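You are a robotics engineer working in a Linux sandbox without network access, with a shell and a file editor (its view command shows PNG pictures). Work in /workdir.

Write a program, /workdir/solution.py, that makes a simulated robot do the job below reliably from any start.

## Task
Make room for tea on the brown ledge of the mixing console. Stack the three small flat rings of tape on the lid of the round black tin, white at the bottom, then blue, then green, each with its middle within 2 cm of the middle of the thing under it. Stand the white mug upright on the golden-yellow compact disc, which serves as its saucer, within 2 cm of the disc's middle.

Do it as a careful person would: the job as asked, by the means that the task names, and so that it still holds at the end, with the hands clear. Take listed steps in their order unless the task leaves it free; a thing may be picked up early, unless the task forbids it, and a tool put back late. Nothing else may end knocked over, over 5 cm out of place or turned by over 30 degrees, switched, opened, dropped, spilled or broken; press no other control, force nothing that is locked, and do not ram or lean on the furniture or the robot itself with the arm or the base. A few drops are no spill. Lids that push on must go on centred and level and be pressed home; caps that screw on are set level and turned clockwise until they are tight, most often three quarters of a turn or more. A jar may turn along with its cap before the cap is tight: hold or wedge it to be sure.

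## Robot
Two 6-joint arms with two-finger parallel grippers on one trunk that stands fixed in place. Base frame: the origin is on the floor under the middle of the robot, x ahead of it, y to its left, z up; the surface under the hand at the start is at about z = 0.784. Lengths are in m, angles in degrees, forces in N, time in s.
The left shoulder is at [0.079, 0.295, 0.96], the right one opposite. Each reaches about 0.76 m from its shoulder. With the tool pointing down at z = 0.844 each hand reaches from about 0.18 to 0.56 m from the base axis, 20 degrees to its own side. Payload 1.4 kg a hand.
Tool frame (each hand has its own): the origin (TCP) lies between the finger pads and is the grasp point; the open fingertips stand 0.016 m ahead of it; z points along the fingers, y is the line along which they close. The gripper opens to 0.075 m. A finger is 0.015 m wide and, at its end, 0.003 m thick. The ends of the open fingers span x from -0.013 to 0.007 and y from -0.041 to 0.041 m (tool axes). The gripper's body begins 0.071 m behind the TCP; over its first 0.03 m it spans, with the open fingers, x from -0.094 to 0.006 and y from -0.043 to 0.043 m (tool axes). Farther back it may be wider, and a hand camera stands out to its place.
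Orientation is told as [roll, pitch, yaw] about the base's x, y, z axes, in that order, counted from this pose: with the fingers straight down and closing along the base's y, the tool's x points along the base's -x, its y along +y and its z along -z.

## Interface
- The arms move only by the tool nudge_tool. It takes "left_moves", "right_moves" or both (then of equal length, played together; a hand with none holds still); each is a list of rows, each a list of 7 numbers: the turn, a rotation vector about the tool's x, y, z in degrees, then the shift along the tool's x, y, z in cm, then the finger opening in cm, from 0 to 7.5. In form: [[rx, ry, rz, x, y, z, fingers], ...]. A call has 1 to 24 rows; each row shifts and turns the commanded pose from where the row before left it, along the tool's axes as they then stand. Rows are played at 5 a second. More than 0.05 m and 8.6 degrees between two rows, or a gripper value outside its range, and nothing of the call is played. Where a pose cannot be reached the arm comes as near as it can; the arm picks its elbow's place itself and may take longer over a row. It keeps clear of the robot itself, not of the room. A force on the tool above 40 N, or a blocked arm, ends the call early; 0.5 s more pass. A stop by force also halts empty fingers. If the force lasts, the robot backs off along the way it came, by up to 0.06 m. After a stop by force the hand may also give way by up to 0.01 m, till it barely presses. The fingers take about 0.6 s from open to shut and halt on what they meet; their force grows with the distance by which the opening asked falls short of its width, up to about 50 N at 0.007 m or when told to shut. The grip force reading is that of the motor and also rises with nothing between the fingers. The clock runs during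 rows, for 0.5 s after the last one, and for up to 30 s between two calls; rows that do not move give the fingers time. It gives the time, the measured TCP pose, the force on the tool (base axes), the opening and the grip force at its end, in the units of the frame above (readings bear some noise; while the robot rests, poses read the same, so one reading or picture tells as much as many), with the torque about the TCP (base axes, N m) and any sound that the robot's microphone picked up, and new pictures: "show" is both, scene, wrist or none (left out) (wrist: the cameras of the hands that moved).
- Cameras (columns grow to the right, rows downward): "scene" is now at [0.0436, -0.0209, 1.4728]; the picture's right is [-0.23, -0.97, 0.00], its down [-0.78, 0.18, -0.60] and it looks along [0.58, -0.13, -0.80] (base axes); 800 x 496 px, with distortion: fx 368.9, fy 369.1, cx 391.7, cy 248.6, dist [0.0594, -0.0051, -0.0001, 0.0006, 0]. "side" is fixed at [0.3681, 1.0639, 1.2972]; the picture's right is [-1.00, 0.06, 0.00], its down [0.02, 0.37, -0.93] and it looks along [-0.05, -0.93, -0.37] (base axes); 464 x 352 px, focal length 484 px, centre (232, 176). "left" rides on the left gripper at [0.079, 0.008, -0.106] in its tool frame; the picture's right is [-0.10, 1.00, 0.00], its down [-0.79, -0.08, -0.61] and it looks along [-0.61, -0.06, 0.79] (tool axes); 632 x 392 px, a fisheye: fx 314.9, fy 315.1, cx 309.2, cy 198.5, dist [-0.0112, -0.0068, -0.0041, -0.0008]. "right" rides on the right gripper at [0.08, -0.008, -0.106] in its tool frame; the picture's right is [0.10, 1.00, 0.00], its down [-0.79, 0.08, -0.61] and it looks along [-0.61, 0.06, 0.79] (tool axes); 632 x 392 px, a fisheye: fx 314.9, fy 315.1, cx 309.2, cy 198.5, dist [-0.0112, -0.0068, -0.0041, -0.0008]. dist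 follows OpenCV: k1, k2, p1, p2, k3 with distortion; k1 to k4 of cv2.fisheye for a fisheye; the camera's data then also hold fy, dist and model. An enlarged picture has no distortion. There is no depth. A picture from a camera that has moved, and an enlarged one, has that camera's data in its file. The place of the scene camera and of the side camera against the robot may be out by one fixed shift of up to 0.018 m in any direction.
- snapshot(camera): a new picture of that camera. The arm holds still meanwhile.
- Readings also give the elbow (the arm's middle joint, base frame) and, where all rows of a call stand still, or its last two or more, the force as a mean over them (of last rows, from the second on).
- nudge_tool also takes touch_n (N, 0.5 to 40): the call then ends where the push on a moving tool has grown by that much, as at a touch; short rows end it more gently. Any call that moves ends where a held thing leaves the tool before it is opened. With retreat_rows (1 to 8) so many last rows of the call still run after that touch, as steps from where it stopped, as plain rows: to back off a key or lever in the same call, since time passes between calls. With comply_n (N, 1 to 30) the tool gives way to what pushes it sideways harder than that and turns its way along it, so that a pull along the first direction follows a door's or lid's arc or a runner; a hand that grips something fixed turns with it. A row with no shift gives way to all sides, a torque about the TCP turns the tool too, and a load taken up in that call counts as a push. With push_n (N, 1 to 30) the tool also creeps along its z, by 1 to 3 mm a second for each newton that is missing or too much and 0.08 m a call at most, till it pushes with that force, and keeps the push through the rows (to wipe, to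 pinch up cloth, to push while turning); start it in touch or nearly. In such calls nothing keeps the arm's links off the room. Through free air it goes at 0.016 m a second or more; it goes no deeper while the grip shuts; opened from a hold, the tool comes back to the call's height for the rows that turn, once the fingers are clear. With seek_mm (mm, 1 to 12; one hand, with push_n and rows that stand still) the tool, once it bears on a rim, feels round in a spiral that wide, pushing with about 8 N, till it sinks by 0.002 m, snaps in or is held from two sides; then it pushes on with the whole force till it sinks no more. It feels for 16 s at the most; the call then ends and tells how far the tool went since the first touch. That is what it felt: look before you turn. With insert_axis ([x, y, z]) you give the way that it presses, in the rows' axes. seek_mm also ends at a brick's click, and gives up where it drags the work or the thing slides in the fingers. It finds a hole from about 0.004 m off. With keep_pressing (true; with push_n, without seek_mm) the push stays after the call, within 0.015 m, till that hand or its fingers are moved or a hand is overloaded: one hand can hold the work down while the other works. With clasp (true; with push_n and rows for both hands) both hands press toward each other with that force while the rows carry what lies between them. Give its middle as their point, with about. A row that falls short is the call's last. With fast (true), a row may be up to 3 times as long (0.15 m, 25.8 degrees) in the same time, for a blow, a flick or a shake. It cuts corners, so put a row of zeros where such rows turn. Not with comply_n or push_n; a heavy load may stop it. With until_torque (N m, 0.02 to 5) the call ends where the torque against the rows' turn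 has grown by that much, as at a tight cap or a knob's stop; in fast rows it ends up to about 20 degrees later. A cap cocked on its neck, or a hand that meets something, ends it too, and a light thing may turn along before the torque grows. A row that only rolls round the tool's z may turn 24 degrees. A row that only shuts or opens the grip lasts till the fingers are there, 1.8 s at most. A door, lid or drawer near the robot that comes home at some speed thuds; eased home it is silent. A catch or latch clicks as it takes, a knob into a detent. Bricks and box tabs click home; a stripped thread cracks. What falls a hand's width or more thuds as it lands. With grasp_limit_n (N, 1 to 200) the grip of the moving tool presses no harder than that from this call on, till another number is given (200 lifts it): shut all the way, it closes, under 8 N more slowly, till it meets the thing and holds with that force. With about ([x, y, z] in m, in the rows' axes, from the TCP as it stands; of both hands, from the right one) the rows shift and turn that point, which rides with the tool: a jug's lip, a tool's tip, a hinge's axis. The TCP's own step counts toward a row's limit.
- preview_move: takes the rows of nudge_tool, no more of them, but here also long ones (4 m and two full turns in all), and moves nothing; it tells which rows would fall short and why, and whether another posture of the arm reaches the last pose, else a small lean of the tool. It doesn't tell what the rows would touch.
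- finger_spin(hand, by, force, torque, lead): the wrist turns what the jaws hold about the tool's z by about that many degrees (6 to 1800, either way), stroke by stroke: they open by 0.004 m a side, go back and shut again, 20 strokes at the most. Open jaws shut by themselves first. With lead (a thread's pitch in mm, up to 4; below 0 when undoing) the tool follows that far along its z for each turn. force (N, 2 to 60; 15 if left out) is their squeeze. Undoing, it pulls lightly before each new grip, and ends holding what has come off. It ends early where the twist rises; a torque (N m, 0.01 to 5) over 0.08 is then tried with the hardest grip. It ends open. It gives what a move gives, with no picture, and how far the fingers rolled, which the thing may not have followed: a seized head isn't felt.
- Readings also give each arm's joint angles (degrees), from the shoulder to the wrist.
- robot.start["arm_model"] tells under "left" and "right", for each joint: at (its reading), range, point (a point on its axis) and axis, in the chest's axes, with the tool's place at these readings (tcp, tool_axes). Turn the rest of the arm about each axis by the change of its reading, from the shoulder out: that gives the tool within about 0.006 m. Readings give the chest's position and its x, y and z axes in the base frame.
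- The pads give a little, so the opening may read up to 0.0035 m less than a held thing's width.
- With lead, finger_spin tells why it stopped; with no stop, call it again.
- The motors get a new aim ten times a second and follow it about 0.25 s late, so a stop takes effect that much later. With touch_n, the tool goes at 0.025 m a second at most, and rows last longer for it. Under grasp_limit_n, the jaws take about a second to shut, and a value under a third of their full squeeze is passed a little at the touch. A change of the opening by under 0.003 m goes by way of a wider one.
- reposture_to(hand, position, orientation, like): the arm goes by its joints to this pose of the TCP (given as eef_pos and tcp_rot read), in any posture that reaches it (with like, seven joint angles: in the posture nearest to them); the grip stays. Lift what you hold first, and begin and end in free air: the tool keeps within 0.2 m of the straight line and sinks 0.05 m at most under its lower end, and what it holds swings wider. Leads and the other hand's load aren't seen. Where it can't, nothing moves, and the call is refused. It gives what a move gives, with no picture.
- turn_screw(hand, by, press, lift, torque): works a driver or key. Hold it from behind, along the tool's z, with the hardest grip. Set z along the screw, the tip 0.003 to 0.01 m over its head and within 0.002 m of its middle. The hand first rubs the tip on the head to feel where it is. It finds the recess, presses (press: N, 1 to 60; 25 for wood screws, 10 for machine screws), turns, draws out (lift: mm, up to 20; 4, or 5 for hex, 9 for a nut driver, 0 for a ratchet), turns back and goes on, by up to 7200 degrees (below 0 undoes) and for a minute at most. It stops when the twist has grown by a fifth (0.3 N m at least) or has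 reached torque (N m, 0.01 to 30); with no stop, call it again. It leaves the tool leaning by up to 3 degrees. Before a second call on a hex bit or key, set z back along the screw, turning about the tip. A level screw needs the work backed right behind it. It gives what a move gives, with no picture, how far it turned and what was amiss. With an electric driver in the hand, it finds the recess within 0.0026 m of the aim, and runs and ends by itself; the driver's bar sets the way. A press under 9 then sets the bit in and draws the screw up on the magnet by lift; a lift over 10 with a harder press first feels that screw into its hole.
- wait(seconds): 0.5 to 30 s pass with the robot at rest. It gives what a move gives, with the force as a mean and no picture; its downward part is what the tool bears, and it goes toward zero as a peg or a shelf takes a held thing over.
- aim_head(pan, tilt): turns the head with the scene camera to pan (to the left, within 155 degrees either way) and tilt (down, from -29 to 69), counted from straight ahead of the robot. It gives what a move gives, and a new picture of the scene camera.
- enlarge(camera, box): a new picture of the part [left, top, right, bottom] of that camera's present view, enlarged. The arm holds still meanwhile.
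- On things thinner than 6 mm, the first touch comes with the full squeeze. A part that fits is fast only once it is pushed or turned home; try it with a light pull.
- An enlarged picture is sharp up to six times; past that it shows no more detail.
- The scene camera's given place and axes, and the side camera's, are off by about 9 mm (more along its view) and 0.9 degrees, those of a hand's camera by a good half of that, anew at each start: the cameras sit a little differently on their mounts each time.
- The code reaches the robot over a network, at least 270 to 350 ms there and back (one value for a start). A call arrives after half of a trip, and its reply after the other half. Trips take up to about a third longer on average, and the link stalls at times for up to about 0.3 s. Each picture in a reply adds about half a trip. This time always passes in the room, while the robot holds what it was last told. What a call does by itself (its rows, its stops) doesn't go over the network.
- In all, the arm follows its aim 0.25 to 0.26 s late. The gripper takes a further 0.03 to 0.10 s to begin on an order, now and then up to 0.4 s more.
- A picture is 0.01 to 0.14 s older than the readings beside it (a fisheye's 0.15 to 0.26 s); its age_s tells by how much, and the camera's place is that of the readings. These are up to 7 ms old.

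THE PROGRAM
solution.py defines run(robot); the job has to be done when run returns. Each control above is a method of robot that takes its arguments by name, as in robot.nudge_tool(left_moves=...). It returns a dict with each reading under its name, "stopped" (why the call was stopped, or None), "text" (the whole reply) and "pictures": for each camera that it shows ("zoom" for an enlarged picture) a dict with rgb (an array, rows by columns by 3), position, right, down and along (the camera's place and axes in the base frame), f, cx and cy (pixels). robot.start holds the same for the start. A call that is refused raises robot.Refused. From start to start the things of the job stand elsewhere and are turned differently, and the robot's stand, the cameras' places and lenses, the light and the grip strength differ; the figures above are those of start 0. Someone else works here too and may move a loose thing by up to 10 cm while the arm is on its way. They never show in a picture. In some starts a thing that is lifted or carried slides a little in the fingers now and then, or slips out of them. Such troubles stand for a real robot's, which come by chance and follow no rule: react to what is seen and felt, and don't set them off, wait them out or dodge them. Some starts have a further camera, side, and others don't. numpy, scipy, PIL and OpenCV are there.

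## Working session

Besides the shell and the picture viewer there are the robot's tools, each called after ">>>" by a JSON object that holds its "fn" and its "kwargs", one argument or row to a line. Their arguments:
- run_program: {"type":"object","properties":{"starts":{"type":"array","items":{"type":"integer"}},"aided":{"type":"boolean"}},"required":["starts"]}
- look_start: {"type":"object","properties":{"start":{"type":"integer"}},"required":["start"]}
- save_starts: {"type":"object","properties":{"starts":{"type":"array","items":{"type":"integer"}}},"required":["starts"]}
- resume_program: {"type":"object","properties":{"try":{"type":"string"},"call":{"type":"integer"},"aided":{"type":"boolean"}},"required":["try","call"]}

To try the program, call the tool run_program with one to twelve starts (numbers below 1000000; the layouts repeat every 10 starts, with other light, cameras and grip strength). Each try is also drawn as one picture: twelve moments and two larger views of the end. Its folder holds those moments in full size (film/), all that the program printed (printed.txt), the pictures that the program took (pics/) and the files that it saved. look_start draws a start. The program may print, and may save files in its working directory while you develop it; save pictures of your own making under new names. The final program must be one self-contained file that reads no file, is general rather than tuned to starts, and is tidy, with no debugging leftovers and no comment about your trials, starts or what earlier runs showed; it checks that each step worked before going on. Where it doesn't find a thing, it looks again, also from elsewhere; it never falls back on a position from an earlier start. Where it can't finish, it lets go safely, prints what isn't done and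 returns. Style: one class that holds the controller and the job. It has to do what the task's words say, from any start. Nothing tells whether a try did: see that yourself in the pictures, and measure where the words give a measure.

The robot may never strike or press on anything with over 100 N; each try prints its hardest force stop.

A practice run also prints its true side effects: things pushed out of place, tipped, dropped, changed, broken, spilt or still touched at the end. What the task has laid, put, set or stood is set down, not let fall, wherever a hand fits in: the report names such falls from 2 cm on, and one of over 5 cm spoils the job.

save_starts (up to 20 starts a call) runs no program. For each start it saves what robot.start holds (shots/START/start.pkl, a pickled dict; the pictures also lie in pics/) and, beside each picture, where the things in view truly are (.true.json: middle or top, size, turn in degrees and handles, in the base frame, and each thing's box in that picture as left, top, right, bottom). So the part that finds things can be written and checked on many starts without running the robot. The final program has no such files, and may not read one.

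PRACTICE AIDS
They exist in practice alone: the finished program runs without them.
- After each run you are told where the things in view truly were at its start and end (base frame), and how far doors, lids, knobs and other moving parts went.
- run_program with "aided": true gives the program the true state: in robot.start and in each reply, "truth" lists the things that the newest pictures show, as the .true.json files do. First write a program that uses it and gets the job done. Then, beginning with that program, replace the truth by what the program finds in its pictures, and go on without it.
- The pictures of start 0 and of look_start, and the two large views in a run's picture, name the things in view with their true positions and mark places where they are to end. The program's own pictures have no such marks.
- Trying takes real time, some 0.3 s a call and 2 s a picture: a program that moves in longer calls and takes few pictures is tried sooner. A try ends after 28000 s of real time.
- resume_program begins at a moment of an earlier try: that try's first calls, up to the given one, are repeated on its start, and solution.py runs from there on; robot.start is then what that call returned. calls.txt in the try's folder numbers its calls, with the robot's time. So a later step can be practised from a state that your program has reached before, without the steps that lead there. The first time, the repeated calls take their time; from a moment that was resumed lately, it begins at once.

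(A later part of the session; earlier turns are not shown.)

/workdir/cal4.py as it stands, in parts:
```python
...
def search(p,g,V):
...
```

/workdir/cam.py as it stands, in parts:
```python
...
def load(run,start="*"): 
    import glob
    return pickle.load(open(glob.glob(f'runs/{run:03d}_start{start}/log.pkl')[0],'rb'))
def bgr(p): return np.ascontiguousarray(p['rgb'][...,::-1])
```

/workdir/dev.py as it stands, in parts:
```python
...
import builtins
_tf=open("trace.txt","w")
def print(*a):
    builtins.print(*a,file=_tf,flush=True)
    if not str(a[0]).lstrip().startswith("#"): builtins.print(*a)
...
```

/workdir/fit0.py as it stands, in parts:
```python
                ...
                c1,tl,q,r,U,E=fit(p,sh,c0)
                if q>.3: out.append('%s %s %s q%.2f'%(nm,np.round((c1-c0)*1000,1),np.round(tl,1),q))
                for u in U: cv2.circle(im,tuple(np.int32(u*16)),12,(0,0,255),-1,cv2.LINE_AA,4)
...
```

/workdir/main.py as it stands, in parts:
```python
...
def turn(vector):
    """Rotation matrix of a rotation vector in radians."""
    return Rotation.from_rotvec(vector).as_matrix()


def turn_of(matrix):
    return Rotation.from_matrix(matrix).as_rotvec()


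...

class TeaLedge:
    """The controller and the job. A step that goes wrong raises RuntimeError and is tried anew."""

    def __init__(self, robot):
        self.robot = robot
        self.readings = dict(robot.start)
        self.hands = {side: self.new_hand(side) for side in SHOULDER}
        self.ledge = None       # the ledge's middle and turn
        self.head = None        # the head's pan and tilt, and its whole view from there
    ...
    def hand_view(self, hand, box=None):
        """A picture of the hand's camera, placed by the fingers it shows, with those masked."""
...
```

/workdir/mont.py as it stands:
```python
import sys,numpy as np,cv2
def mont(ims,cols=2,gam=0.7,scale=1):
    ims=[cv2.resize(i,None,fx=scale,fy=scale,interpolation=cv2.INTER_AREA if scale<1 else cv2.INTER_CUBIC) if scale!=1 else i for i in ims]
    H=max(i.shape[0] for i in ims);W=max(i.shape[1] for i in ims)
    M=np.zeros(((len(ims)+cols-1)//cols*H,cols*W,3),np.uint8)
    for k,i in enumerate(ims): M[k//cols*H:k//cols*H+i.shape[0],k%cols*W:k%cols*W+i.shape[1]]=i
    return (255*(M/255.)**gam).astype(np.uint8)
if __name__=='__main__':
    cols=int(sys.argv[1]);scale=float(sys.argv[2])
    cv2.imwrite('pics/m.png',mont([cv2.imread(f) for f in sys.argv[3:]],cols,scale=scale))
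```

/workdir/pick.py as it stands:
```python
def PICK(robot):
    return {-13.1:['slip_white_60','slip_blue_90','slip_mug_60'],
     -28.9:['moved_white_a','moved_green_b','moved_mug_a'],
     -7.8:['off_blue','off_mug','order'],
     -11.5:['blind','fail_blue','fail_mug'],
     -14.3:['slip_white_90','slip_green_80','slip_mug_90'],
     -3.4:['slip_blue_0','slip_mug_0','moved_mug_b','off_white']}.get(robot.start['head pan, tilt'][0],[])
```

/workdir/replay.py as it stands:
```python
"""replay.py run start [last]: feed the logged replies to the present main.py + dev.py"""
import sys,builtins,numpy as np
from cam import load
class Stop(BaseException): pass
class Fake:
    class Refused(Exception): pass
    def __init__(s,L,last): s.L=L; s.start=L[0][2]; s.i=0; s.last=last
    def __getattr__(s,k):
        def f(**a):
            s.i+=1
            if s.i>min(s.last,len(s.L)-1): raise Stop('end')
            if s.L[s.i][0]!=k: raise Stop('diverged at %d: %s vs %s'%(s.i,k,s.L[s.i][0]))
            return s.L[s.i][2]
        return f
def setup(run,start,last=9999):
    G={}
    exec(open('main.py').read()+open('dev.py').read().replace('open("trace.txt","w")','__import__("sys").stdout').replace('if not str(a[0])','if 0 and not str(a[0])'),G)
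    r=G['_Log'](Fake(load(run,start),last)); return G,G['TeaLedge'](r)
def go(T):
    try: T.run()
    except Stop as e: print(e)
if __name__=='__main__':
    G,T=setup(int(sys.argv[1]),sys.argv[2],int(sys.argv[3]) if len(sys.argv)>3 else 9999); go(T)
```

```bash
cd /workdir && sed -n '/INJECT slip_blue/,$p' runs/008_start0/trace.txt | head -50 | cut -c1-220; echo; echo ==== 12; sed -n '/plan mug/,$p' runs/008_start12/trace.txt | cut -c1-200
```

```text
INJECT slip_blue_90
#63 t142 rise tip [358.5 208.6 845.7] F [0.1, 1.0, -2.8] op 0.0507 24N (0.0s)
Trouble: the blue ring is not in the fingers.
#66 t151 rise tip [454.5 137.4 883.9] F [-0.1, -0.3, -2.1] op 0.0000 39N (0.0s)
#70 t159 survey {'mug': [515, 8, 786], 'tin': [471, 130, 786], 'blue': [452, 148, 823], 'white': [475, 128, 816], 'disc': [404, -188, 786], 'green': [402, 34, 786]} stack ['white', 'blue'] handle -100.0 ledge [440.  12. 
#70 t159 plan blue cost 0.0 left tilt 25 yaw -21 side 0 (0.5s)
#72 t167 sight blue moved [-20.3  18.8 -13. ] rel(f,l,z) [  57.3    8.6 -103.3] level [ 8.9 10.6] q 0.70 seen 1.00 (0.7s)
#73 t167 as_surveyed True (0.2s)
#73 t167 plan blue cost 0.0 left tilt 25 yaw -21 side 0 (0.4s)
#76 t174 sight blue moved [ 14.4 -11.2   3.9] rel(f,l,z) [ 27.   -7.3 -25.1] level [ 9.6 12. ] q 0.70 seen 1.00 (0.4s)
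#80 t182 lower err [ 6.3 -1.6  0.6] tip [453.2 148.  816.9] F [1.8, -1.1, -1.5] op 0.0678 0N (0.0s)
#81 t182 sight blue moved [ 4.3 -6.5  7. ] rel(f,l,z) [ 3.  -5.4  6.4] level [ 9.8 11.9] q 0.71 seen 0.94 (0.2s)
#83 t184 sight blue moved [-5.9  5.   1.5] rel(f,l,z) [ -1.5   1.9 -22.7] level [ 9.5 11.7] q 0.72 seen 1.00 (0.1s)
#89 t196 lower err [ 1.9 -0.6 -8.2] tip [447.2 147.5 816.5] F [-1.4, 0.0, -1.4] op 0.0678 0N (0.0s)
#90 t196 sight blue moved [ 6.2 -3.  -2.5] rel(f,l,z) [ 8.  -0.7  5.8] level [ 9.7 11.9] q 0.69 seen 1.00 (0.4s)
#92 t198 sight blue moved [-5.3  3.6  1.8] rel(f,l,z) [  0.4   1.4 -22. ] level [ 9.5 11.8] q 0.70 seen 1.00 (0.5s)
#98 t210 lower err [ 2.6 -0.8 -7.5] tip [448.9 147.9 816.6] F [2.5, -0.8, -0.9] op 0.0678 0N (0.0s)
#99 t210 sight blue moved [ 5.5 -4.  -1.6] rel(f,l,z) [ 6.9 -2.1  5.9] level [ 9.7 12. ] q 0.69 seen 1.00 (0.4s)
Trouble: the fingers do not get round the blue ring.
#100 t213 rise tip [444.2 149.3 850. ] F [-0.1, -0.1, -2.2] op 0.0678 0N (0.0s)
#104 t221 survey {'mug': [515, 8, 786], 'tin': [470, 130, 786], 'blue': [451, 148, 823], 'white': [475, 128, 816], 'disc': [404, -188, 786], 'green': [402, 34, 786]} stack ['white', 'blue'] handle -100.0 ledge [440.  12.
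#104 t221 plan blue cost 0.0 left tilt 25 yaw -21 side 0 (0.5s)
#106 t229 sight blue moved [17.6 -7.9  0.6] rel(f,l,z) [ 100.5   -1.2 -103.7] level [5.7 4.6] q 0.48 seen 1.00 (0.5s)
#107 t229 as_surveyed True (0.1s)
#107 t229 plan blue cost 0.0 left tilt 25 yaw -21 side 0 (0.3s)
#109 t234 sight blue moved [ 4.6 -7.2  8.2] rel(f,l,z) [ 13.9  -2.8 -23.8] level [6.5 6.3] q 0.51 seen 1.00 (0.3s)
#115 t244 lower err [ 3.5 -0.6 -4. ] tip [457.6 145.3 817.1] F [-0.8, 0.0, -1.1] op 0.0678 0N (0.0s)
#116 t244 sight blue moved [-2.4 -2.1  3. ] rel(f,l,z) [-0.2 -3.6  7.1] level [ 9.1 11.8] q 0.72 seen 0.97 (0.4s)
#118 t247 sight blue moved [-6.4  4.2  0.6] rel(f,l,z) [ -3.9   0.4 -27.7] level [ 9.2 11.6] q 0.73 seen 1.00 (0.3s)
#124 t258 lower err [ 0.6 -0.6 -7.8] tip [445.9 147.5 816.9] F [-0.6, 0.5, -1.6] op 0.0678 0N (0.0s)
#125 t258 sight blue moved [ 6.4 -4.8 -2.9] rel(f,l,z) [10.  -1.9  4.9] level [ 9.4 11.9] q 0.69 seen 1.00 (0.4s)
#127 t260 sight blue moved [-5.3  4.1  2.2] rel(f,l,z) [  0.6   0.2 -21.1] level [ 9.1 11.7] q 0.73 seen 1.00 (0.1s)
#133 t271 lower err [ 1.1 -1.2 -7. ] tip [447.5 146.1 817. ] F [0.5, 0.6, -1.7] op 0.0678 0N (0.0s)
#134 t271 sight blue moved [ 4.9 -4.3 -1.6] rel(f,l,z) [ 7.8 -1.5  5.4] level [ 9.4 12. ] q 0.70 seen 1.00 (0.4s)
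Trouble: the fingers do not get round the blue ring.
#135 t274 rise tip [444.1 148.2 850.6] F [-0.7, -0.7, -2.2] op 0.0678 0N (0.0s)
#139 t282 survey {'mug': [515, 8, 786], 'tin': [472, 129, 786], 'blue': [451, 147, 823], 'white': [476, 127, 816], 'disc': [404, -188, 786], 'green': [402, 34, 786]} stack ['white', 'blue'] handle -100.0 ledge [440.  12.
#139 t282 plan blue cost 0.0 left tilt 25 yaw -21 side 0 (0.5s)
#141 t290 sight blue moved [-18.5   7.8  -3.8] rel(f,l,z) [  63.7   -0.4 -109.2] level [ 8.4 11. ] q 0.70 seen 1.00 (0.6s)
#142 t290 as_surveyed True (0.2s)
#142 t290 plan blue cost 0.0 left tilt 25 yaw -21 side 0 (0.4s)
#145 t297 sight blue NONE (0.3s)
Trouble: the blue ring is no longer where it was.
#146 t300 rise tip [419.6 166.4 878.3] F [1.1, 0.7, -3.7] op 0.0678 0N (0.0s)
#150 t308 survey {'mug': [515, 8, 786], 'tin': [472, 129, 786], 'blue': [451, 147, 823], 'white': [476, 127, 816], 'disc': [404, -188, 786], 'green': [402, 34, 786]} stack ['white', 'blue'] handle -100.0 ledge [440.  12.
#150 t308 plan blue cost 0.0 left tilt 25 yaw -21 side 0 (0.5s)
#152 t316 sight blue moved [18.8 -9.1  3.1] rel(f,l,z) [ 101.7   -2.8 -103.5] level [5.2 4.8] q 0.48 seen 1.00 (0.6s)
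#153 t316 as_surveyed True (0.1s)
#153 t316 plan blue cost 0.0 left tilt 25 yaw -21 side 0 (0.4s)
#156 t322 sight blue moved [ 3.7 -7.7  8.5] rel(f,l,z) [ 14.6  -8.  -24. ] level [5.8 6.2] q 0.50 seen 1.00 (0.3s)

==== 12
#136 t284 plan mug cost 0.2 right tilt 25 yaw 43 side 1 (0.8s)
#139 t295 find_mount [ 0.9 -6.   3.6] [ 0.2 -0.1 -0.1] (0.6s)
#139 t295 sight mug moved [-3.8  3.  -1.4] rel(f,l,z) [  76.7    2.9 -152.6] level [-1.4  3.5] q 0.73 seen 1.00 (1.0s)
#140 t295 as_surveyed True (0.1s)
#140 t295 plan mug cost 0.1 right tilt 25 yaw 43 side 1 (0.6s)
#142 t300 sight mug moved [-2.9  5.9  4.5] rel(f,l,z) [   6.9  -30.4 -112.9] level [-1.7  3.6] q 0.72 seen 0.97 (0.1s)
#145 t306 lower err [-0.1  0.3  0.1] tip [481.1  18.6 860.2] F [2.5, 1.5, 2.8] op 0.0440 0N (0.0s)
#146 t306 sight mug moved [ 2.1  2.4 -0.4] rel(f,l,z) [  5.1 -37.1 -69.5] level [-1.3  3.6] q 0.68 seen 0.87 (0.3s)
#147 t309 set_fingers tip [481.2  18.8 859.9] F [-0.1, -0.6, 1.9] op 0.0060 59N (0.0s)
INJECT moved_mug_b
#147 t309 route [[375.0, -240.0, 887.0]] (0.3s)
INJECT slip_mug_0
#148 t311 rise tip [474.9  15.  877.7] F [-4.3, -5.3, -3.7] op 0.0048 60N (0.0s)
#151 t317 rise tip [470.   13.2 874. ] F [6.4, 4.5, -0.4] op 0.0048 59N (0.0s)
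#153 t321 sight_load      load (f,l,z) [  1.8 -37.5 -82.4] lean(f,l) 0.5 0.3 q 0.67 seen 0.83 (0.3s)
#153 t321 sight disc moved [23.  27.8  0.1] rel(f,l,z) [ 30.3 -18.2 -88.1] level [-0.   1.9] q 0.61 seen 0.35 (0.4s)
#155 t324 sight_load      load (f,l,z) [  0.6 -35.9 -82.6] lean(f,l) 1.8 -0.7 q 0.61 seen 0.83 (0.2s)
#155 t324 sight disc moved [ 0.5  4.4 -0.8] rel(f,l,z) [   4.6  -37.2 -102.8] level [0.4 1.6] q 0.55 seen 0.38 (0.3s)
#159 t332 lower err [2.5 1.  0.7] tip [ 403.3 -206.5  873.7] F [-3.4, -1.1, -0.3] op 0.0048 59N (0.0s)
#160 t332 sight_load      load (f,l,z) [  0.3 -36.  -82.7] lean(f,l) 1.4 -0.5 q 0.66 seen 0.83 (0.2s)
#160 t332 sight disc moved [ 1.  -1.9 -0.5] rel(f,l,z) [ -6.  -44.9 -84.3] level [-0.2  1.1] q 0.58 seen 0.35 (0.3s)
#161 t335 set_fingers tip [ 407.1 -206.5  874.5] F [-3.7, -1.0, 0.3] op 0.0296 0N (0.0s)
#162 t337 rise tip [ 405.8 -206.4  905.1] F [-0.3, -0.4, -2.9] op 0.0296 0N (0.0s)
#165 t343 survey {'mug': [405, -243, 786], 'tin': [471, 97, 786], 'green': [469, 100, 830], 'disc': [396, -249, 786]} stack ['white', 'blue', 'green'] handle -130.0 ledge [436. -36. 786.] 0 (3.3s)
Done: the rings are stacked on the tin and the mug stands on the disc.
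```

```bash
cd /workdir && grep -n "survey " runs/008_start5/trace.txt | head -8 | cut -c1-260; sed -n '/plan green/,$p' runs/008_start5/trace.txt | head -64 | cut -c1-200
```

```text
10:#16 t48 survey {'mug': [524, -163, 786], 'tin': [432, -8, 786], 'disc': [439, -230, 786], 'white': [498, 134, 786], 'green': [400, -121, 786], 'blue': [382, 118, 786]} stack [] handle -25.0 ledge [432. -36. 786.] 0 (11.0s)
30:#44 t100 survey {'mug': [506, -158, 786], 'tin': [419, -7, 786], 'white': [420, -8, 816], 'disc': [427, -232, 786], 'blue': [364, 111, 786], 'green': [387, -122, 786]} stack ['white'] handle -95.0 ledge [432. -36. 786.] 0 (4.0s)
48:#68 t152 survey {'mug': [507, -158, 786], 'tin': [419, -7, 786], 'white': [420, -8, 816], 'disc': [427, -232, 786], 'blue': [381, 105, 786], 'green': [387, -122, 786]} stack ['white'] handle -90.0 ledge [432. -36. 786.] 0 (3.7s)
68:#95 t206 survey {'mug': [506, -158, 786], 'tin': [419, -7, 786], 'blue': [419, -7, 823], 'disc': [427, -232, 786], 'green': [387, -122, 786]} stack ['white', 'blue'] handle -95.0 ledge [432. -36. 786.] 0 (3.0s)
91:#128 t275 survey {'mug': [524, -164, 786], 'tin': [432, -8, 786], 'green': [435, -11, 830], 'blue': [431, -2, 823], 'disc': [439, -230, 786], 'white': [408, -334, 786]} stack ['blue', 'green'] handle -25.0 ledge [432. -36. 786.] 0 (2.9s)
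108:#170 t356 survey {'mug': [506, -158, 786], 'tin': [419, -7, 786], 'green': [426, -9, 823], 'disc': [427, -232, 786], 'white': [407, -335, 786]} stack ['blue', 'green'] handle -90.0 ledge [432. -36. 786.] 0 (7.3s)
125:#212 t436 survey {'mug': [506, -158, 786], 'tin': [419, -7, 786], 'green': [426, -9, 823], 'blue': [416, -8, 816], 'disc': [427, -232, 786], 'white': [411, -333, 786]} stack ['blue', 'green'] handle -90.0 ledge [432. -36. 786.] 0 (6.6s)
142:#253 t514 survey {'mug': [506, -158, 786], 'tin': [419, -7, 786], 'green': [426, -9, 823], 'disc': [427, -232, 786], 'white': [416, -335, 786]} stack ['blue', 'green'] handle -95.0 ledge [432. -36. 786.] 0 (7.4s)
#95 t206 plan green cost 0.6 left tilt 25 yaw -32 side 0 (0.5s)
#97 t215 sight green moved [ 2.  -6.4  1.9] rel(f,l,z) [  79.2   -8.  -131.1] level [-0.3  1.3] q 0.71 seen 1.00 (0.7s)
#98 t215 as_surveyed True (0.2s)
#98 t215 plan green cost 0.6 left tilt 25 yaw -32 side 0 (0.4s)
#100 t220 sight green moved [3.  1.8 1.2] rel(f,l,z) [  6.1   4.4 -32.8] level [-0.4  1.2] q 0.73 seen 1.00 (0.2s)
#104 t228 lower err [0.6 0.6 1.7] tip [ 400.  -128.9  791.7] F [-1.3, 1.5, 0.6] op 0.0683 0N (0.0s)
#105 t228 sight green moved [-0.6 -0.6  0.2] rel(f,l,z) [ 2.6 -1.8 -1.5] level [-0.4  1.1] q 0.69 seen 1.00 (0.3s)
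#106 t231 set_fingers tip [ 399.3 -127.3  791.4] F [-0.5, -0.9, 0.2] op 0.0507 23N (0.0s)
#106 t231 route [[431.0, -12.0, 861.0]] (0.3s)
#107 t234 rise tip [ 397.8 -124.1  849.3] F [-0.4, 0.3, -2.6] op 0.0507 23N (0.0s)
#109 t237 sight_load      load (f,l,z) [ 3.4  0.  -1.3] lean(f,l) 0.9 -0.2 q 0.75 seen 0.87 (0.3s)
#109 t237 sight tin moved [-0.7  4.2 -2.7] rel(f,l,z) [  0.9   1.  -67.6] level [-0.3  1.4] q 0.68 seen 0.86 (0.7s)
#111 t239 sight_load      load (f,l,z) [ 3.3 -0.1 -1.4] lean(f,l) 1.1 -0.2 q 0.73 seen 0.88 (0.4s)
#111 t239 sight tin moved [ 0.1 -0.1  0.1] rel(f,l,z) [  5.3   0.8 -64.6] level [-0.2  1.3] q 0.69 seen 0.84 (0.6s)
#115 t247 lower err [ 2.2 -1.3  0.2] tip [431.8 -11.7 833.1] F [-4.6, 1.8, -0.1] op 0.0507 23N (0.0s)
#116 t247 sight_load      load (f,l,z) [ 3.5 -0.1 -1.1] lean(f,l) 0.1 -0.1 q 0.75 seen 0.87 (0.3s)
#116 t247 sight tin moved [ 0.  -0.5 -0.8] rel(f,l,z) [  1.2  -0.9 -46.3] level [-0.2  1.5] q 0.69 seen 0.82 (0.6s)
#117 t250 set_fingers tip [431.8 -11.5 833. ] F [1.6, -1.7, 0.1] op 0.0647 0N (0.0s)
#118 t252 rise tip [429.2 -11.1 863.5] F [-1.5, 1.1, -3.4] op 0.0647 0N (0.0s)
INJECT blind
INJECT blind
#127 t270 rise tip [428.3 104.9 936.3] F [-5.7, 1.7, -1.6] op 0.0679 0N (0.0s)
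#128 t275 survey {'mug': [524, -164, 786], 'tin': [432, -8, 786], 'green': [435, -11, 830], 'blue': [431, -2, 823], 'disc': [439, -230, 786], 'white': [408, -334, 786]} stack ['blue', 'green'] handle 
#128 t275 plan green cost 0.0 left tilt 25 yaw -40 side 0 (0.7s)
#130 t283 sight green moved [-16.2   4.4  -3.3] rel(f,l,z) [ 62.9 -10.6 -86.4] level [-0.6  1. ] q 0.70 seen 1.00 (0.7s)
#131 t283 as_surveyed True (0.3s)
#131 t283 plan green cost 0.0 left tilt 25 yaw -40 side 0 (0.4s)
#133 t287 sight green moved [0.6 0.5 1. ] rel(f,l,z) [  6.3  -1.  -31.6] level [-0.6  1. ] q 0.72 seen 1.00 (0.2s)
#139 t297 lower err [ -1.8   1.5 -11.8] tip [428.9 -12.2 820. ] F [-2.7, 2.3, -0.5] op 0.0679 0N (0.0s)
#140 t297 sight green moved [ 0.  -0.2  0.2] rel(f,l,z) [ 5.5 -0.1 12. ] level [-0.7  1.1] q 0.71 seen 1.00 (0.3s)
#142 t300 sight green moved [-0.   0.2  0.6] rel(f,l,z) [  5.6  -0.8 -20. ] level [-0.6  1. ] q 0.73 seen 1.00 (0.1s)
#148 t310 lower err [ -1.5   1.1 -10.6] tip [429.2 -12.7 821.9] F [-1.3, 1.7, -0.1] op 0.0679 0N (0.0s)
#149 t310 sight green moved [-0.2 -0.3 -0.3] rel(f,l,z) [ 4.9 -0.2 10.3] level [-0.7  1.1] q 0.70 seen 1.00 (0.3s)
#151 t313 sight green moved [0.6 0.7 0.4] rel(f,l,z) [  4.2   0.4 -20.3] level [-0.6  1.1] q 0.74 seen 1.00 (0.1s)
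#157 t323 lower err [ -1.    1.2 -10.5] tip [430.2 -12.1 822.1] F [-0.9, 1.5, 0.0] op 0.0679 0N (0.0s)
#158 t323 sight green moved [ 0.   0.1 -0.5] rel(f,l,z) [ 4.5 -0.2 10. ] level [-0.6  1.1] q 0.70 seen 1.00 (0.3s)
Trouble: the fingers do not get round the green ring.
#159 t326 rise tip [429.2 -10.1 851.8] F [-0.1, -0.9, -2.6] op 0.0679 0N (0.0s)
#169 t350 rise tip [429.6 105.2 935.8] F [-6.4, 2.3, -0.8] op 0.0679 0N (0.0s)
#170 t356 survey {'mug': [506, -158, 786], 'tin': [419, -7, 786], 'green': [426, -9, 823], 'disc': [427, -232, 786], 'white': [407, -335, 786]} stack ['blue', 'green'] handle -90.0 ledge [432. -36. 78
#170 t356 plan green cost 0.1 left tilt 25 yaw -40 side 0 (0.8s)
#172 t363 sight green moved [ 9.3 -2.8  6.2] rel(f,l,z) [ 86.3  -0.4 -86.9] level [-0.4  1.1] q 0.71 seen 1.00 (0.6s)
#173 t363 as_surveyed True (0.3s)
#173 t363 plan green cost 0.1 left tilt 25 yaw -40 side 0 (0.4s)
#175 t368 sight green moved [1.8 2.4 2.2] rel(f,l,z) [  5.5   2.7 -29. ] level [-0.6  1. ] q 0.75 seen 1.00 (0.1s)
#181 t378 lower err [ -0.4   1.3 -11.8] tip [431.8 -11.  820.5] F [-1.3, 0.5, -0.6] op 0.0679 0N (0.0s)
#182 t378 sight green moved [ 0.   0.3 -0.1] rel(f,l,z) [ 3.9 -0.5 11.7] level [-0.7  1.1] q 0.70 seen 1.00 (0.3s)
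#184 t380 sight green moved [-0.2 -0.5  0.2] rel(f,l,z) [  4.3  -0.8 -20. ] level [-0.6  1.1] q 0.73 seen 1.00 (0.2s)
#190 t391 lower err [-0.9 -0.4 -9.4] tip [431.1 -12.8 823. ] F [-1.4, 1.6, -1.8] op 0.0679 0N (0.0s)
#191 t391 sight green moved [-0.9 -0.8 -0.5] rel(f,l,z) [ 3.2 -0.3  8.9] level [-0.7  1.1] q 0.70 seen 1.00 (0.3s)
#193 t393 sight green moved [0.3 0.1 0.6] rel(f,l,z) [  4.4  -1.  -19.9] level [-0.6  1.1] q 0.73 seen 1.00 (0.1s)
#199 t403 lower err [-0.4  0.5 -8.3] tip [431.  -12.5 824.2] F [0.6, -0.3, -0.2] op 0.0679 0N (0.0s)
#200 t403 sight green moved [-0.5 -0.4 -0.5] rel(f,l,z) [ 3.5 -0.8  7.8] level [-0.6  1.1] q 0.71 seen 1.00 (0.3s)
Trouble: the fingers do not get round the green ring.
#201 t406 rise tip [430.6 -10.7 853.9] F [-0.5, 1.1, -2.5] op 0.0679 0N (0.0s)
#211 t430 rise tip [430.3 105.4 934.5] F [-6.7, 1.2, -1.5] op 0.0679 0N (0.0s)
#212 t436 survey {'mug': [506, -158, 786], 'tin': [419, -7, 786], 'green': [426, -9, 823], 'blue': [416, -8, 816], 'disc': [427, -232, 786], 'white': [411, -333, 786]} stack ['blue', 'green'] handle -
#212 t436 plan green cost 0.1 left tilt 25 yaw -40 side 0 (0.8s)
#214 t443 sight green moved [-0.1 -0.   0.1] rel(f,l,z) [ 77.6  -5.5 -85.4] level [-0.4  1.2] q 0.71 seen 1.00 (0.6s)
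#215 t443 as_surveyed True (0.3s)
#215 t443 plan green cost 0.1 left tilt 25 yaw -40 side 0 (0.5s)
#217 t447 sight green moved [0.6 0.9 1.8] rel(f,l,z) [  4.5  -1.4 -29.4] level [-0.7  1. ] q 0.73 seen 1.00 (0.1s)
#223 t458 lower err [  0.3  -0.5 -11.4] tip [431.3 -14.3 820.6] F [0.3, 0.6, -0.2] op 0.0679 0N (0.0s)
#224 t458 sight green moved [-0.2 -0.4  0. ] rel(f,l,z) [ 2.6 -0.2 11.4] level [-0.6  1.2] q 0.71 seen 1.00 (0.3s)
```

```bash
cd /workdir && grep -n "as_surveyed False" runs/008_*/trace.txt runs/007_*/trace.txt; cat pic.py; sed -n 1,12p runs/008_start5/trace.txt | cut -c1-200; grep -n "" runs/008_start5/calls.txt | sed -n 118,130p | cut -c1-120
```

```text
runs/008_start1/trace.txt:8:#7 t20 as_surveyed False (0.0s)
runs/008_start4/trace.txt:114:#155 t326 as_surveyed False (0.2s)
runs/008_start6/trace.txt:97:#130 t271 as_surveyed False (0.2s)
runs/007_start11/trace.txt:7:#8 t23 as_surveyed False (0.0s)
runs/007_start14/trace.txt:76:#102 t213 as_surveyed False (0.0s)
import sys,cv2
from cam import load,bgr
from mont import mont
run,start,cols,scale=int(sys.argv[1]),sys.argv[2],int(sys.argv[3]),float(sys.argv[4])
L=load(run,start)
ims=[]
for i in map(int,sys.argv[5:]):
    im=bgr(list(L[i][2]['pictures'].values())[0]).copy(); cv2.putText(im,str(i),(5,25),0,0.9,(0,255,255),2); ims.append(im)
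cv2.imwrite('pics/m.png',mont(ims,cols,gam=0.8,scale=scale))
cwd /workdir/runs/008_start5
#0 t0 rise tip [274.  437.4 995.8] F [-0.2, 0.4, 0.0] op 0.0749 0N (0.0s)
#1 t3 rise tip [ 295.1 -145.5  957.5] F [0.9, 0.6, 0.8] op 0.0749 0N (0.0s)
INJECT blind
INJECT blind
#10 t24 find_mount [-5.5 -4.3 -2.3] [ 0.  -0.2  0. ] (0.6s)
#10 t24 rise tip [427.9 105.1 936.8] F [-3.1, 0.7, -0.5] op 0.0679 0N (0.0s)
#14 t40 find_mount [3.  3.2 0.9] [ 0.2 -0.2 -0.2] (0.6s)
#14 t40 rise tip [ 427.8 -137.1  935.5] F [-4.5, -1.0, -0.2] op 0.0679 0N (0.0s)
#16 t48 survey {'mug': [524, -163, 786], 'tin': [432, -8, 786], 'disc': [439, -230, 786], 'white': [498, 134, 786], 'green': [400, -121, 786], 'blue': [382, 118, 786]} stack [] handle -25.0 ledge [432
#16 t48 plan white cost 0.0 left tilt 25 yaw -21 side 0 (0.7s)
#18 t54 sight white moved [-7.6 -1.9  1.3] rel(f,l,z) [  71.5   -8.3 -130.5] level [-1.1  0.5] q 0.81 seen 1.00 (0.6s)
118:118 251.8 s nudge_tool
119:119 253.5 s nudge_tool
120:120 256.3 s nudge_tool
121:121 260.5 s nudge_tool
122:122 260.8 s enlarge
123:123 262.5 s aim_head
124:124 263.0 s enlarge
125:125 267.0 s nudge_tool
126:126 269.6 s nudge_tool
127:127 269.9 s snapshot
128:128 274.9 s nudge_tool
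129:129 282.8 s nudge_tool
130:130 283.1 s enlarge
```

```bash
cd /workdir && python - <<'EOF'
import cv2
from cam import load,bgr
from mont import mont
ims=[]
for r,s,i in ((8,'1',7),(8,'4',155),(8,'6',130),(7,'11',8),(7,'14',102),(8,'5',127)):
    L=load(r,s); im=bgr(list(L[i][2]['pictures'].values())[0]).copy(); cv2.putText(im,f'{r}/{s}/{i}',(5,25),0,0.9,(0,255,255),2); ims.append(im)
cv2.imwrite('pics/m.png',mont(ims,2,gam=0.8,scale=1))
EOF
```

```text
(no output)
```

View /workdir/pics/m.png

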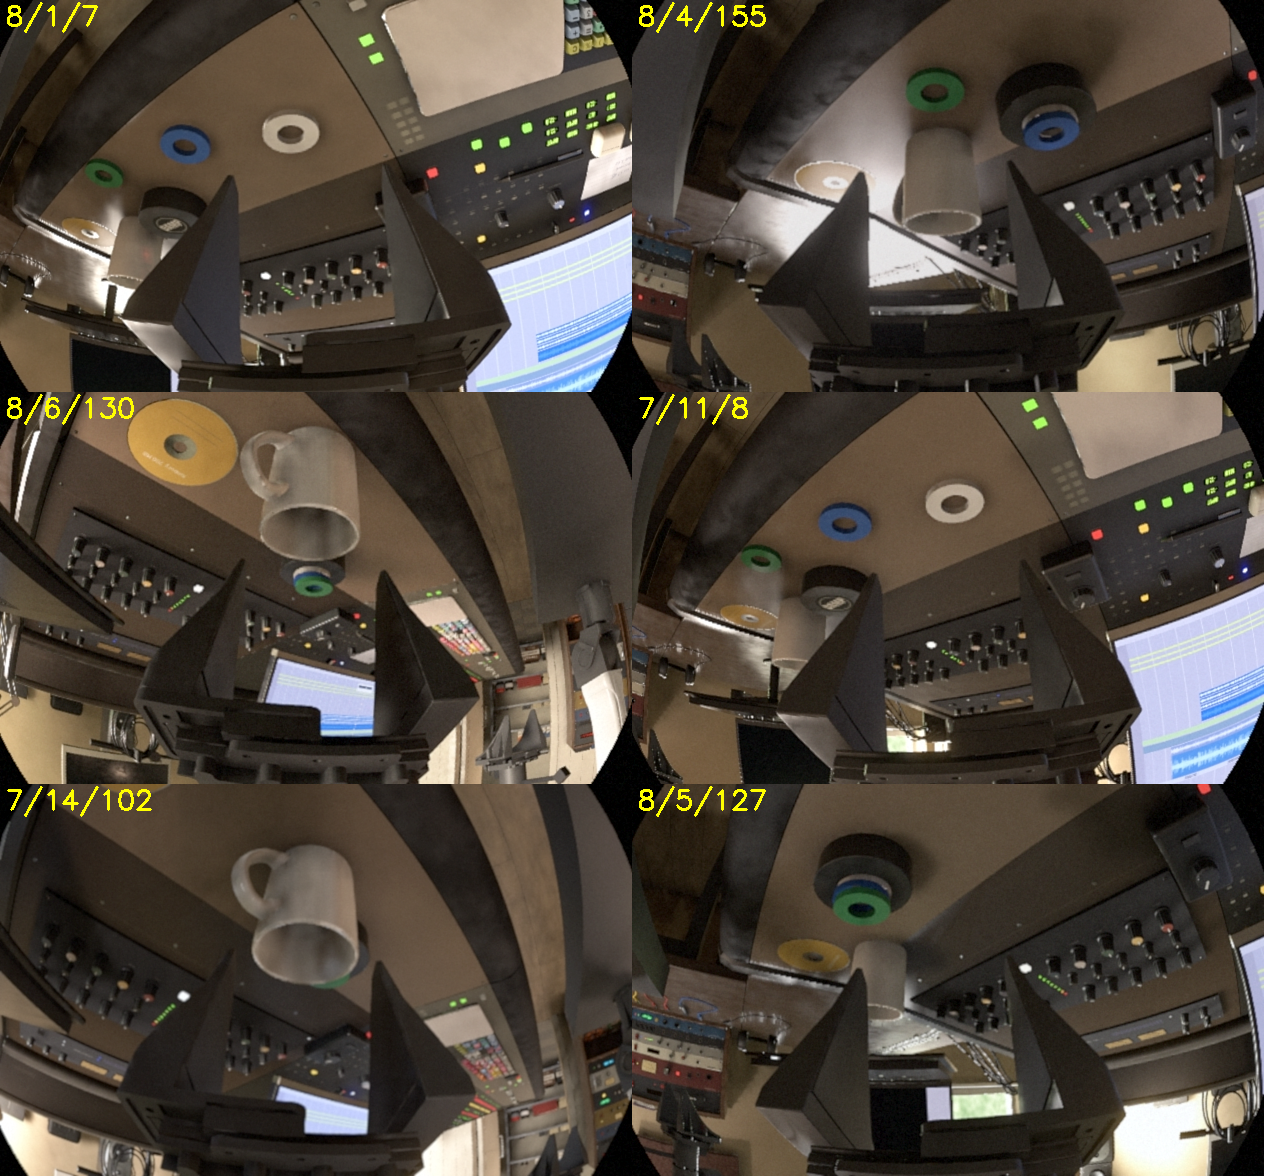

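```bash
cd /workdir && cat > /tmp/t_q.py <<'EOF'
import sys,numpy as np
sys.path.insert(0,'/workdir')
import replay
run=int(sys.argv[1])
for start in sys.argv[2:]:
    G={}
    src=open(f'runs/{run:03d}_start{start}/solution.py').read() if 0 else (open('main.py').read() if run==8 else open('main_v3.py').read())
    exec(src+open('dev.py').read().replace('open("trace.txt","w")','__import__("sys").stdout')+(open('faults.py').read()+open('pick.py').read() if run==8 else ''),G)
    G['print']=lambda *a:None
    C=G['TeaLedge']; of=C.find; osc=C.scan; out=[]
    def scan(s,*a):
        s._sc=1
        try: return osc(s,*a)
        finally: s._sc=0
    def find(s,view,name,*a,**k):
        f=of(s,view,name,*a,**k)
        if f and getattr(s,'_sc',0) and name in G['RINGS']: out.append('%s%s%s:%.2f/%.1f'%('W' if view.model=='fisheye' else '',name[0],'^' if f.pos[2]>0.808 else '',f.quality,f.seen))
        return f
    C.find=find; C.scan=scan
    R=G['_Log'](replay.Fake(replay.load(run,start),220))
    if run==8: G['_inject'](C,G['PICK'](R))
    replay.go(C(R)); print(start,' '.join(out))
EOF
(python /tmp/t_q.py 8 5 0 6 > /tmp/a.txt & python /tmp/t_q.py 7 2 3 11 14 15 > /tmp/b.txt; wait); cat /tmp/a.txt /tmp/b.txt
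```

```text
end
5 Ww:0.74/0.7 Wg:0.65/1.0 Wb:0.70/1.0 w^:0.79/1.0 b:0.75/1.0 g:0.69/1.0 w^:0.79/1.0 b:0.74/1.0 g:0.70/1.0 b^:0.70/1.0 g:0.70/1.0 Wg^:0.61/1.0 Wb^:0.65/0.5 Ww:0.40/1.0 g^:0.68/1.0 Ww:0.37/1.0 g^:0.67/1.0 b:0.58/0.4 Ww:0.41/1.0
end
0 w:0.79/1.0 b:0.72/1.0 g:0.73/1.0 w:0.80/0.8 b:0.71/1.0 g:0.72/1.0 w^:0.80/1.0 b:0.72/1.0 g:0.72/1.0 b^:0.68/1.0 w^:0.81/0.5 g:0.72/1.0 b^:0.66/1.0 w^:0.81/0.5 g:0.72/1.0 b^:0.68/1.0 w^:0.82/0.5 g:0.72/1.0 b^:0.68/1.0 w^:0.82/0.5 g:0.71/1.0 b^:0.67/1.0 w^:0.82/0.5 g:0.72/1.0 b^:0.67/1.0 w^:0.82/0.5 g:0.71/1.0
6 w:0.76/1.0 b:0.75/1.0 g:0.73/1.0 w^:0.78/1.0 b:0.75/1.0 g:0.73/1.0 w^:0.80/1.0 b:0.74/1.0 g:0.72/1.0 b^:0.68/1.0 g:0.73/1.0 b^:0.70/1.0 g:0.72/0.9 g^:0.68/1.0 w:0.67/0.3 g^:0.67/1.0 w:0.67/0.3 g^:0.66/1.0 w:0.66/0.3
2 w:0.76/1.0 b:0.72/1.0 g:0.67/1.0 w:0.76/1.0 b:0.71/1.0 g:0.66/1.0 w^:0.79/1.0 b:0.72/1.0 g:0.66/1.0 b^:0.62/1.0 g:0.66/1.0 g^:0.60/1.0 g^:0.63/1.0
3 w:0.76/1.0 b:0.74/1.0 g:0.72/1.0 w:0.77/1.0 b:0.73/1.0 g:0.72/1.0 w^:0.77/1.0 b:0.74/1.0 g:0.71/1.0 b^:0.71/1.0 g:0.71/1.0 g^:0.65/1.0 g^:0.65/1.0 w^:0.60/0.4
11 w:0.81/1.0 b:0.73/1.0 g:0.69/1.0 w:0.80/1.0 b:0.72/1.0 g:0.69/1.0 w:0.78/1.0 b:0.72/1.0 g:0.68/1.0 b:0.69/1.0 g:0.70/1.0 g:0.69/1.0 g:0.69/1.0 w:0.62/0.4
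14 w:0.80/1.0 b:0.74/1.0 g:0.69/1.0 w^:0.80/1.0 b:0.74/1.0 g:0.69/1.0 b^:0.67/1.0 g:0.69/1.0 g^:0.64/1.0 g^:0.65/1.0 g^:0.65/1.0 w:0.58/0.4 g^:0.64/1.0
15 w:0.77/1.0 b:0.72/1.0 g:0.69/1.0 w^:0.77/1.0 b:0.73/1.0 g:0.67/1.0 b^:0.69/1.0 g:0.67/1.0 g^:0.68/1.0 g^:0.66/1.0
```

```bash
cd /workdir && cat > /tmp/t_tilt.py <<'EOF'
import sys,numpy as np
sys.path.insert(0,'/workdir')
import replay
G={}
exec(open('main.py').read()+open('dev.py').read().replace('open("trace.txt","w")','__import__("sys").stdout')+open('faults.py').read()+open('pick.py').read(),G)
G['print']=lambda *a:None
C=G['TeaLedge']; osight=C.sight; turn=G['turn']; turn_of=G['turn_of']
def sight(s,h,name,near,half):
    if name=='blue' and s.robot.r.i>68:
        R=s.robot.r; i=R.i; lv=h.level; n=len(s.robot.log)
        h.level=turn(np.radians([0.5,2,0])); view=s.hand_view(h,(180,0,440,260)); R.i=i; h.level=lv; del s.robot.log[n:]
        out='#%d'%(i+1)
        for lean in (0.08,0.15,0.3):
            f=s.find(view,name,np.array([0.447,0.147,0.823]),0.03,(-0.012,0,0.012),lean=lean)
            out+=' | '+('NONE' if f is None else '%s %s q%.2f'%((f.pos*1000).round(),np.degrees(turn_of(f.rot))[:2].round(1),f.quality))
        print(out)
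    elif s.robot.r.i<68: 
        r=osight(s,h,name,near,half); print(name,np.degrees(turn_of(h.level))[:2].round(1)); return r
    return osight(s,h,name,near,half)
C.sight=sight
R=G['_Log'](replay.Fake(replay.load(8,'0'),200)); G['_inject'](C,G['PICK'](R)); replay.go(C(R))
EOF
python /tmp/t_tilt.py; python pic.py 8 0 3 0.7 72 76 81 106 109 145
```

```text
white [-0.2  1. ]
white [-0.1  1.2]
white [-0.1  1.1]
white [0.2 0.9]
white [0.3 1. ]
white [0.4 1. ]
tin [0.7 2. ]
tin [0.7 2. ]
tin [0.9 2. ]
blue [0.1 1.3]
blue [-0.   1.3]
blue [0.2 1.1]
#72 | [453. 143. 825.] [-8.5 -8.8] q0.70 | [454. 143. 823.] [-8.7 -9.1] q0.70 | [453. 143. 824.] [-8.9 -9.2] q0.70
#76 | [456. 143. 824.] [-8.8 -9.7] q0.69 | [456. 143. 824.] [-8.9 -9.8] q0.69 | [456. 143. 824.] [-9.  -9.9] q0.69
#81 | NONE | NONE | NONE
#83 | [459. 139. 825.] [-5.4 -2.7] q0.48 | [459. 139. 825.] [-5.8 -3.3] q0.46 | [459. 139. 825.] [-6.  -3.5] q0.45
#90 | NONE | NONE | NONE
#92 | [460. 140. 825.] [-5.2 -2.6] q0.45 | [460. 140. 825.] [-5.6 -3. ] q0.46 | [460. 140. 825.] [-5.7 -3.3] q0.47
#99 | NONE | NONE | NONE
#106 | [452. 144. 824.] [-8.2 -9.1] q0.71 | [453. 144. 824.] [-8.5 -9.3] q0.71 | [453. 144. 823.] [-8.7 -9.7] q0.72
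#109 | [455. 143. 825.] [-8.4 -9.1] q0.75 | [455. 143. 825.] [-8.6 -9.3] q0.75 | [455. 143. 825.] [-8.6 -9.4] q0.75
#116 | [456. 142. 825.] [-8.4 -9.6] q0.71 | [456. 142. 825.] [-8.5 -9.8] q0.72 | [456. 141. 825.] [-8.6 -9.8] q0.72
#118 | [459. 139. 825.] [-5.2 -2.9] q0.48 | [460. 138. 825.] [-5.5 -3.4] q0.48 | [459. 139. 825.] [-5.5 -3.1] q0.48
#125 | NONE | NONE | NONE
#127 | [460. 139. 825.] [-5.3 -3.2] q0.48 | [461. 138. 825.] [-5.7 -3.9] q0.46 | [461. 138. 824.] [-5.8 -4.1] q0.44
#134 | NONE | NONE | NONE
#141 | [453. 143. 824.] [-7.9 -9.2] q0.70 | [453. 143. 824.] [-8.2 -9.4] q0.70 | [454. 143. 823.] [-8.4 -9.6] q0.70
#145 | [461. 138. 823.] [-4.5 -1.9] q0.39 | [461. 138. 823.] [-4.7 -2. ] q0.39 | [461. 138. 823.] [-4.8 -2.1] q0.39
#152 | [452. 143. 824.] [-7.8 -8.9] q0.70 | [453. 143. 824.] [-8.2 -9.3] q0.70 | [453. 143. 824.] [-8.3 -9.4] q0.70
#156 | [459. 139. 824.] [-4.5 -3.2] q0.51 | [459. 139. 824.] [-4.8 -3.5] q0.51 | [459. 139. 823.] [-4.9 -3.7] q0.50
#162 | [455. 141. 825.] [-8.2 -9.8] q0.71 | [455. 141. 825.] [-8.3 -9.9] q0.71 | [455. 141. 825.] [ -8.4 -10. ] q0.71
#164 | [455. 142. 825.] [-8.1 -9.4] q0.73 | [455. 142. 825.] [-8.3 -9.7] q0.73 | [455. 142. 825.] [-8.3 -9.7] q0.74
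#171 | NONE | NONE | NONE
#173 | [459. 139. 825.] [-4.8 -2.9] q0.47 | [460. 138. 825.] [-5.3 -3.6] q0.46 | [460. 138. 825.] [-5.4 -3.8] q0.46
#180 | NONE | NONE | NONE
#187 | [452. 143. 824.] [-7.9 -9.3] q0.71 | [453. 143. 823.] [-8.3 -9.7] q0.71 | [453. 143. 823.] [-8.4 -9.8] q0.71
#191 | [460. 138. 823.] [-4.6 -2.2] q0.40 | [461. 138. 823.] [-4.9 -2.5] q0.40 | [461. 138. 823.] [-5.1 -2.7] q0.41
#198 | [452. 144. 824.] [-7.8 -9.2] q0.71 | [452. 144. 824.] [-8.2 -9.5] q0.71 | [452. 144. 824.] [-8.2 -9.6] q0.71
end
```

View /workdir/pics/m.png

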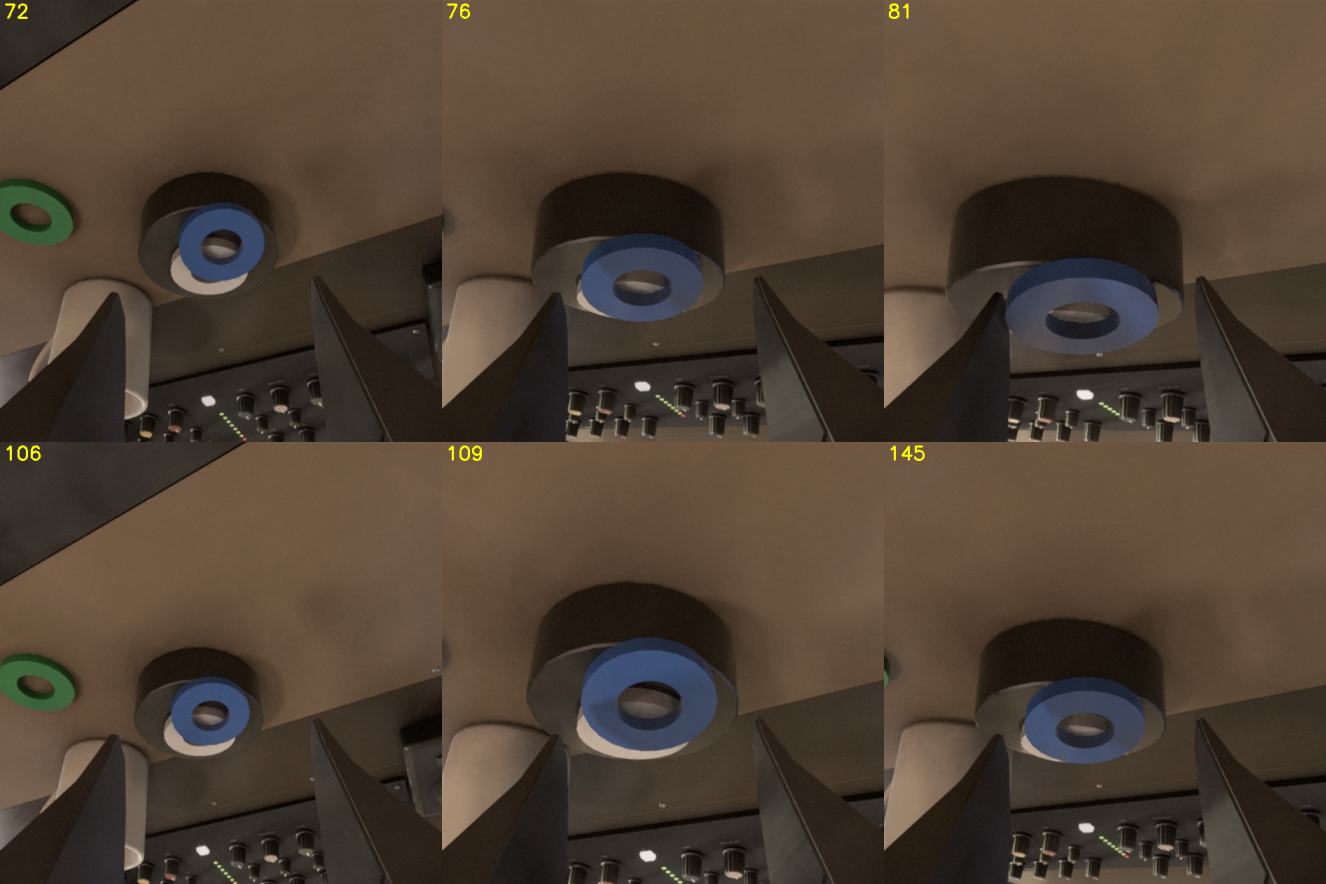

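```bash
cd /workdir && python - <<'EOF'
import re,glob,numpy as np
D=[];D2=[]
for f in sorted(glob.glob('runs/007_*/trace.txt')):
    last={};side=None;out=[]
    first=False
    for l in open(f):
        m=re.search(r'plan (\w+) cost \S+ (\w+) tilt (\d+) yaw (\S+)',l)
        if m: side=m[2]; yaw=float(m[4]); first=True; name=m[1]
        m=re.search(r'sight (\w+) moved.*level \[\s*(\S+)\s+(\S+?)\s*\]',l)
        if m and m[1]==name:
            v=np.array([float(m[2]),float(m[3])]); cur=(v,yaw)
        if 'set_fingers' in l and first:
            first=False; out.append('%s %s y%.0f %s'%(side[0],name[0],yaw,v))
            if side in last:
                a=np.radians(yaw-last[side][1]); R=np.array([[np.cos(a),-np.sin(a)],[np.sin(a),np.cos(a)]])
                D.append(np.linalg.norm(v-last[side][0])); D2.append(np.linalg.norm(v-R@last[side][0]))
            last[side]=cur
    print(f[5:17],' | '.join(out))
print(np.round(sorted(D),1)); print(np.round(sorted(D2),1))
EOF
```

```text
007_start10/ l w y-11 [0.4 0.7] | l b y-8 [0.6 0.8] | l g y-19 [1.3 0.6] | r m y32 [-3.4  3.4] | r m y34 [-2.9  2. ] | r m y35 [-3.1  1.9]
007_start11/ l w y-30 [2.8 2.9] | l b y-45 [4.  2.1] | l g y-18 [5.3 1.2] | r m y18 [ 2.6 -0.1]
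007_start14/ l w y10 [-0.4  0.5] | l b y-28 [-0.1  0.7] | r g y34 [-5.4  2.2] | r m y42 [-4.9  3.7]
007_start15/ l w y-18 [-1.2 -0.4] | l b y-17 [-1.1 -0.4] | l g y-39 [-0.7  0.2] | r m y18 [-1.6  6.7]
007_start16/ l w y-11 [-2.3  1.9] | l b y-16 [-2.   2.1] | l g y-83 [0.3 3.4] | r m y41 [ 2.5 -1.5]
007_start17/ l w y-14 [-0.   3.7] | l b y-27 [0.9 3.7] | r g y13 [-4.  -0.5] | r m y29 [-3.8  0.9]
007_start18/ l w y-4 [-2.4  4.3] | l b y-8 [-2.1  4.3] | l g y-31 [0.2 4.8] | r m y29 [-0.6 -1. ]
007_start19/ l w y-49 [-0.8 -1.6] | l b y3 [ 0.1 -2. ] | l g y-62 [-0.5 -1.4] | r m y34 [-5.5  2.1]
007_start2/t l w y-1 [-0.2  1.4] | l b y-13 [0.3 0.2] | l g y-13 [ 0.8 -0.2] | r m y42 [-2.1  3.6]
007_start3/t l w y-4 [-2.2  2. ] | l b y-21 [-1.4  2.6] | l g y-13 [-0.1  2.3] | r m y24 [0.3 1.1]
[0.1 0.2 0.2 0.3 0.4 0.4 0.6 0.7 0.7 0.8 0.9 1.  1.  1.3 1.3 1.4 1.4 1.5
 1.6 1.6 2.4 2.6]
[0.1 0.1 0.1 0.1 0.1 0.2 0.2 0.3 0.5 0.5 0.5 0.6 0.6 0.8 1.1 1.2 1.4 1.4
 1.7 2.4 2.5 3.7]
```

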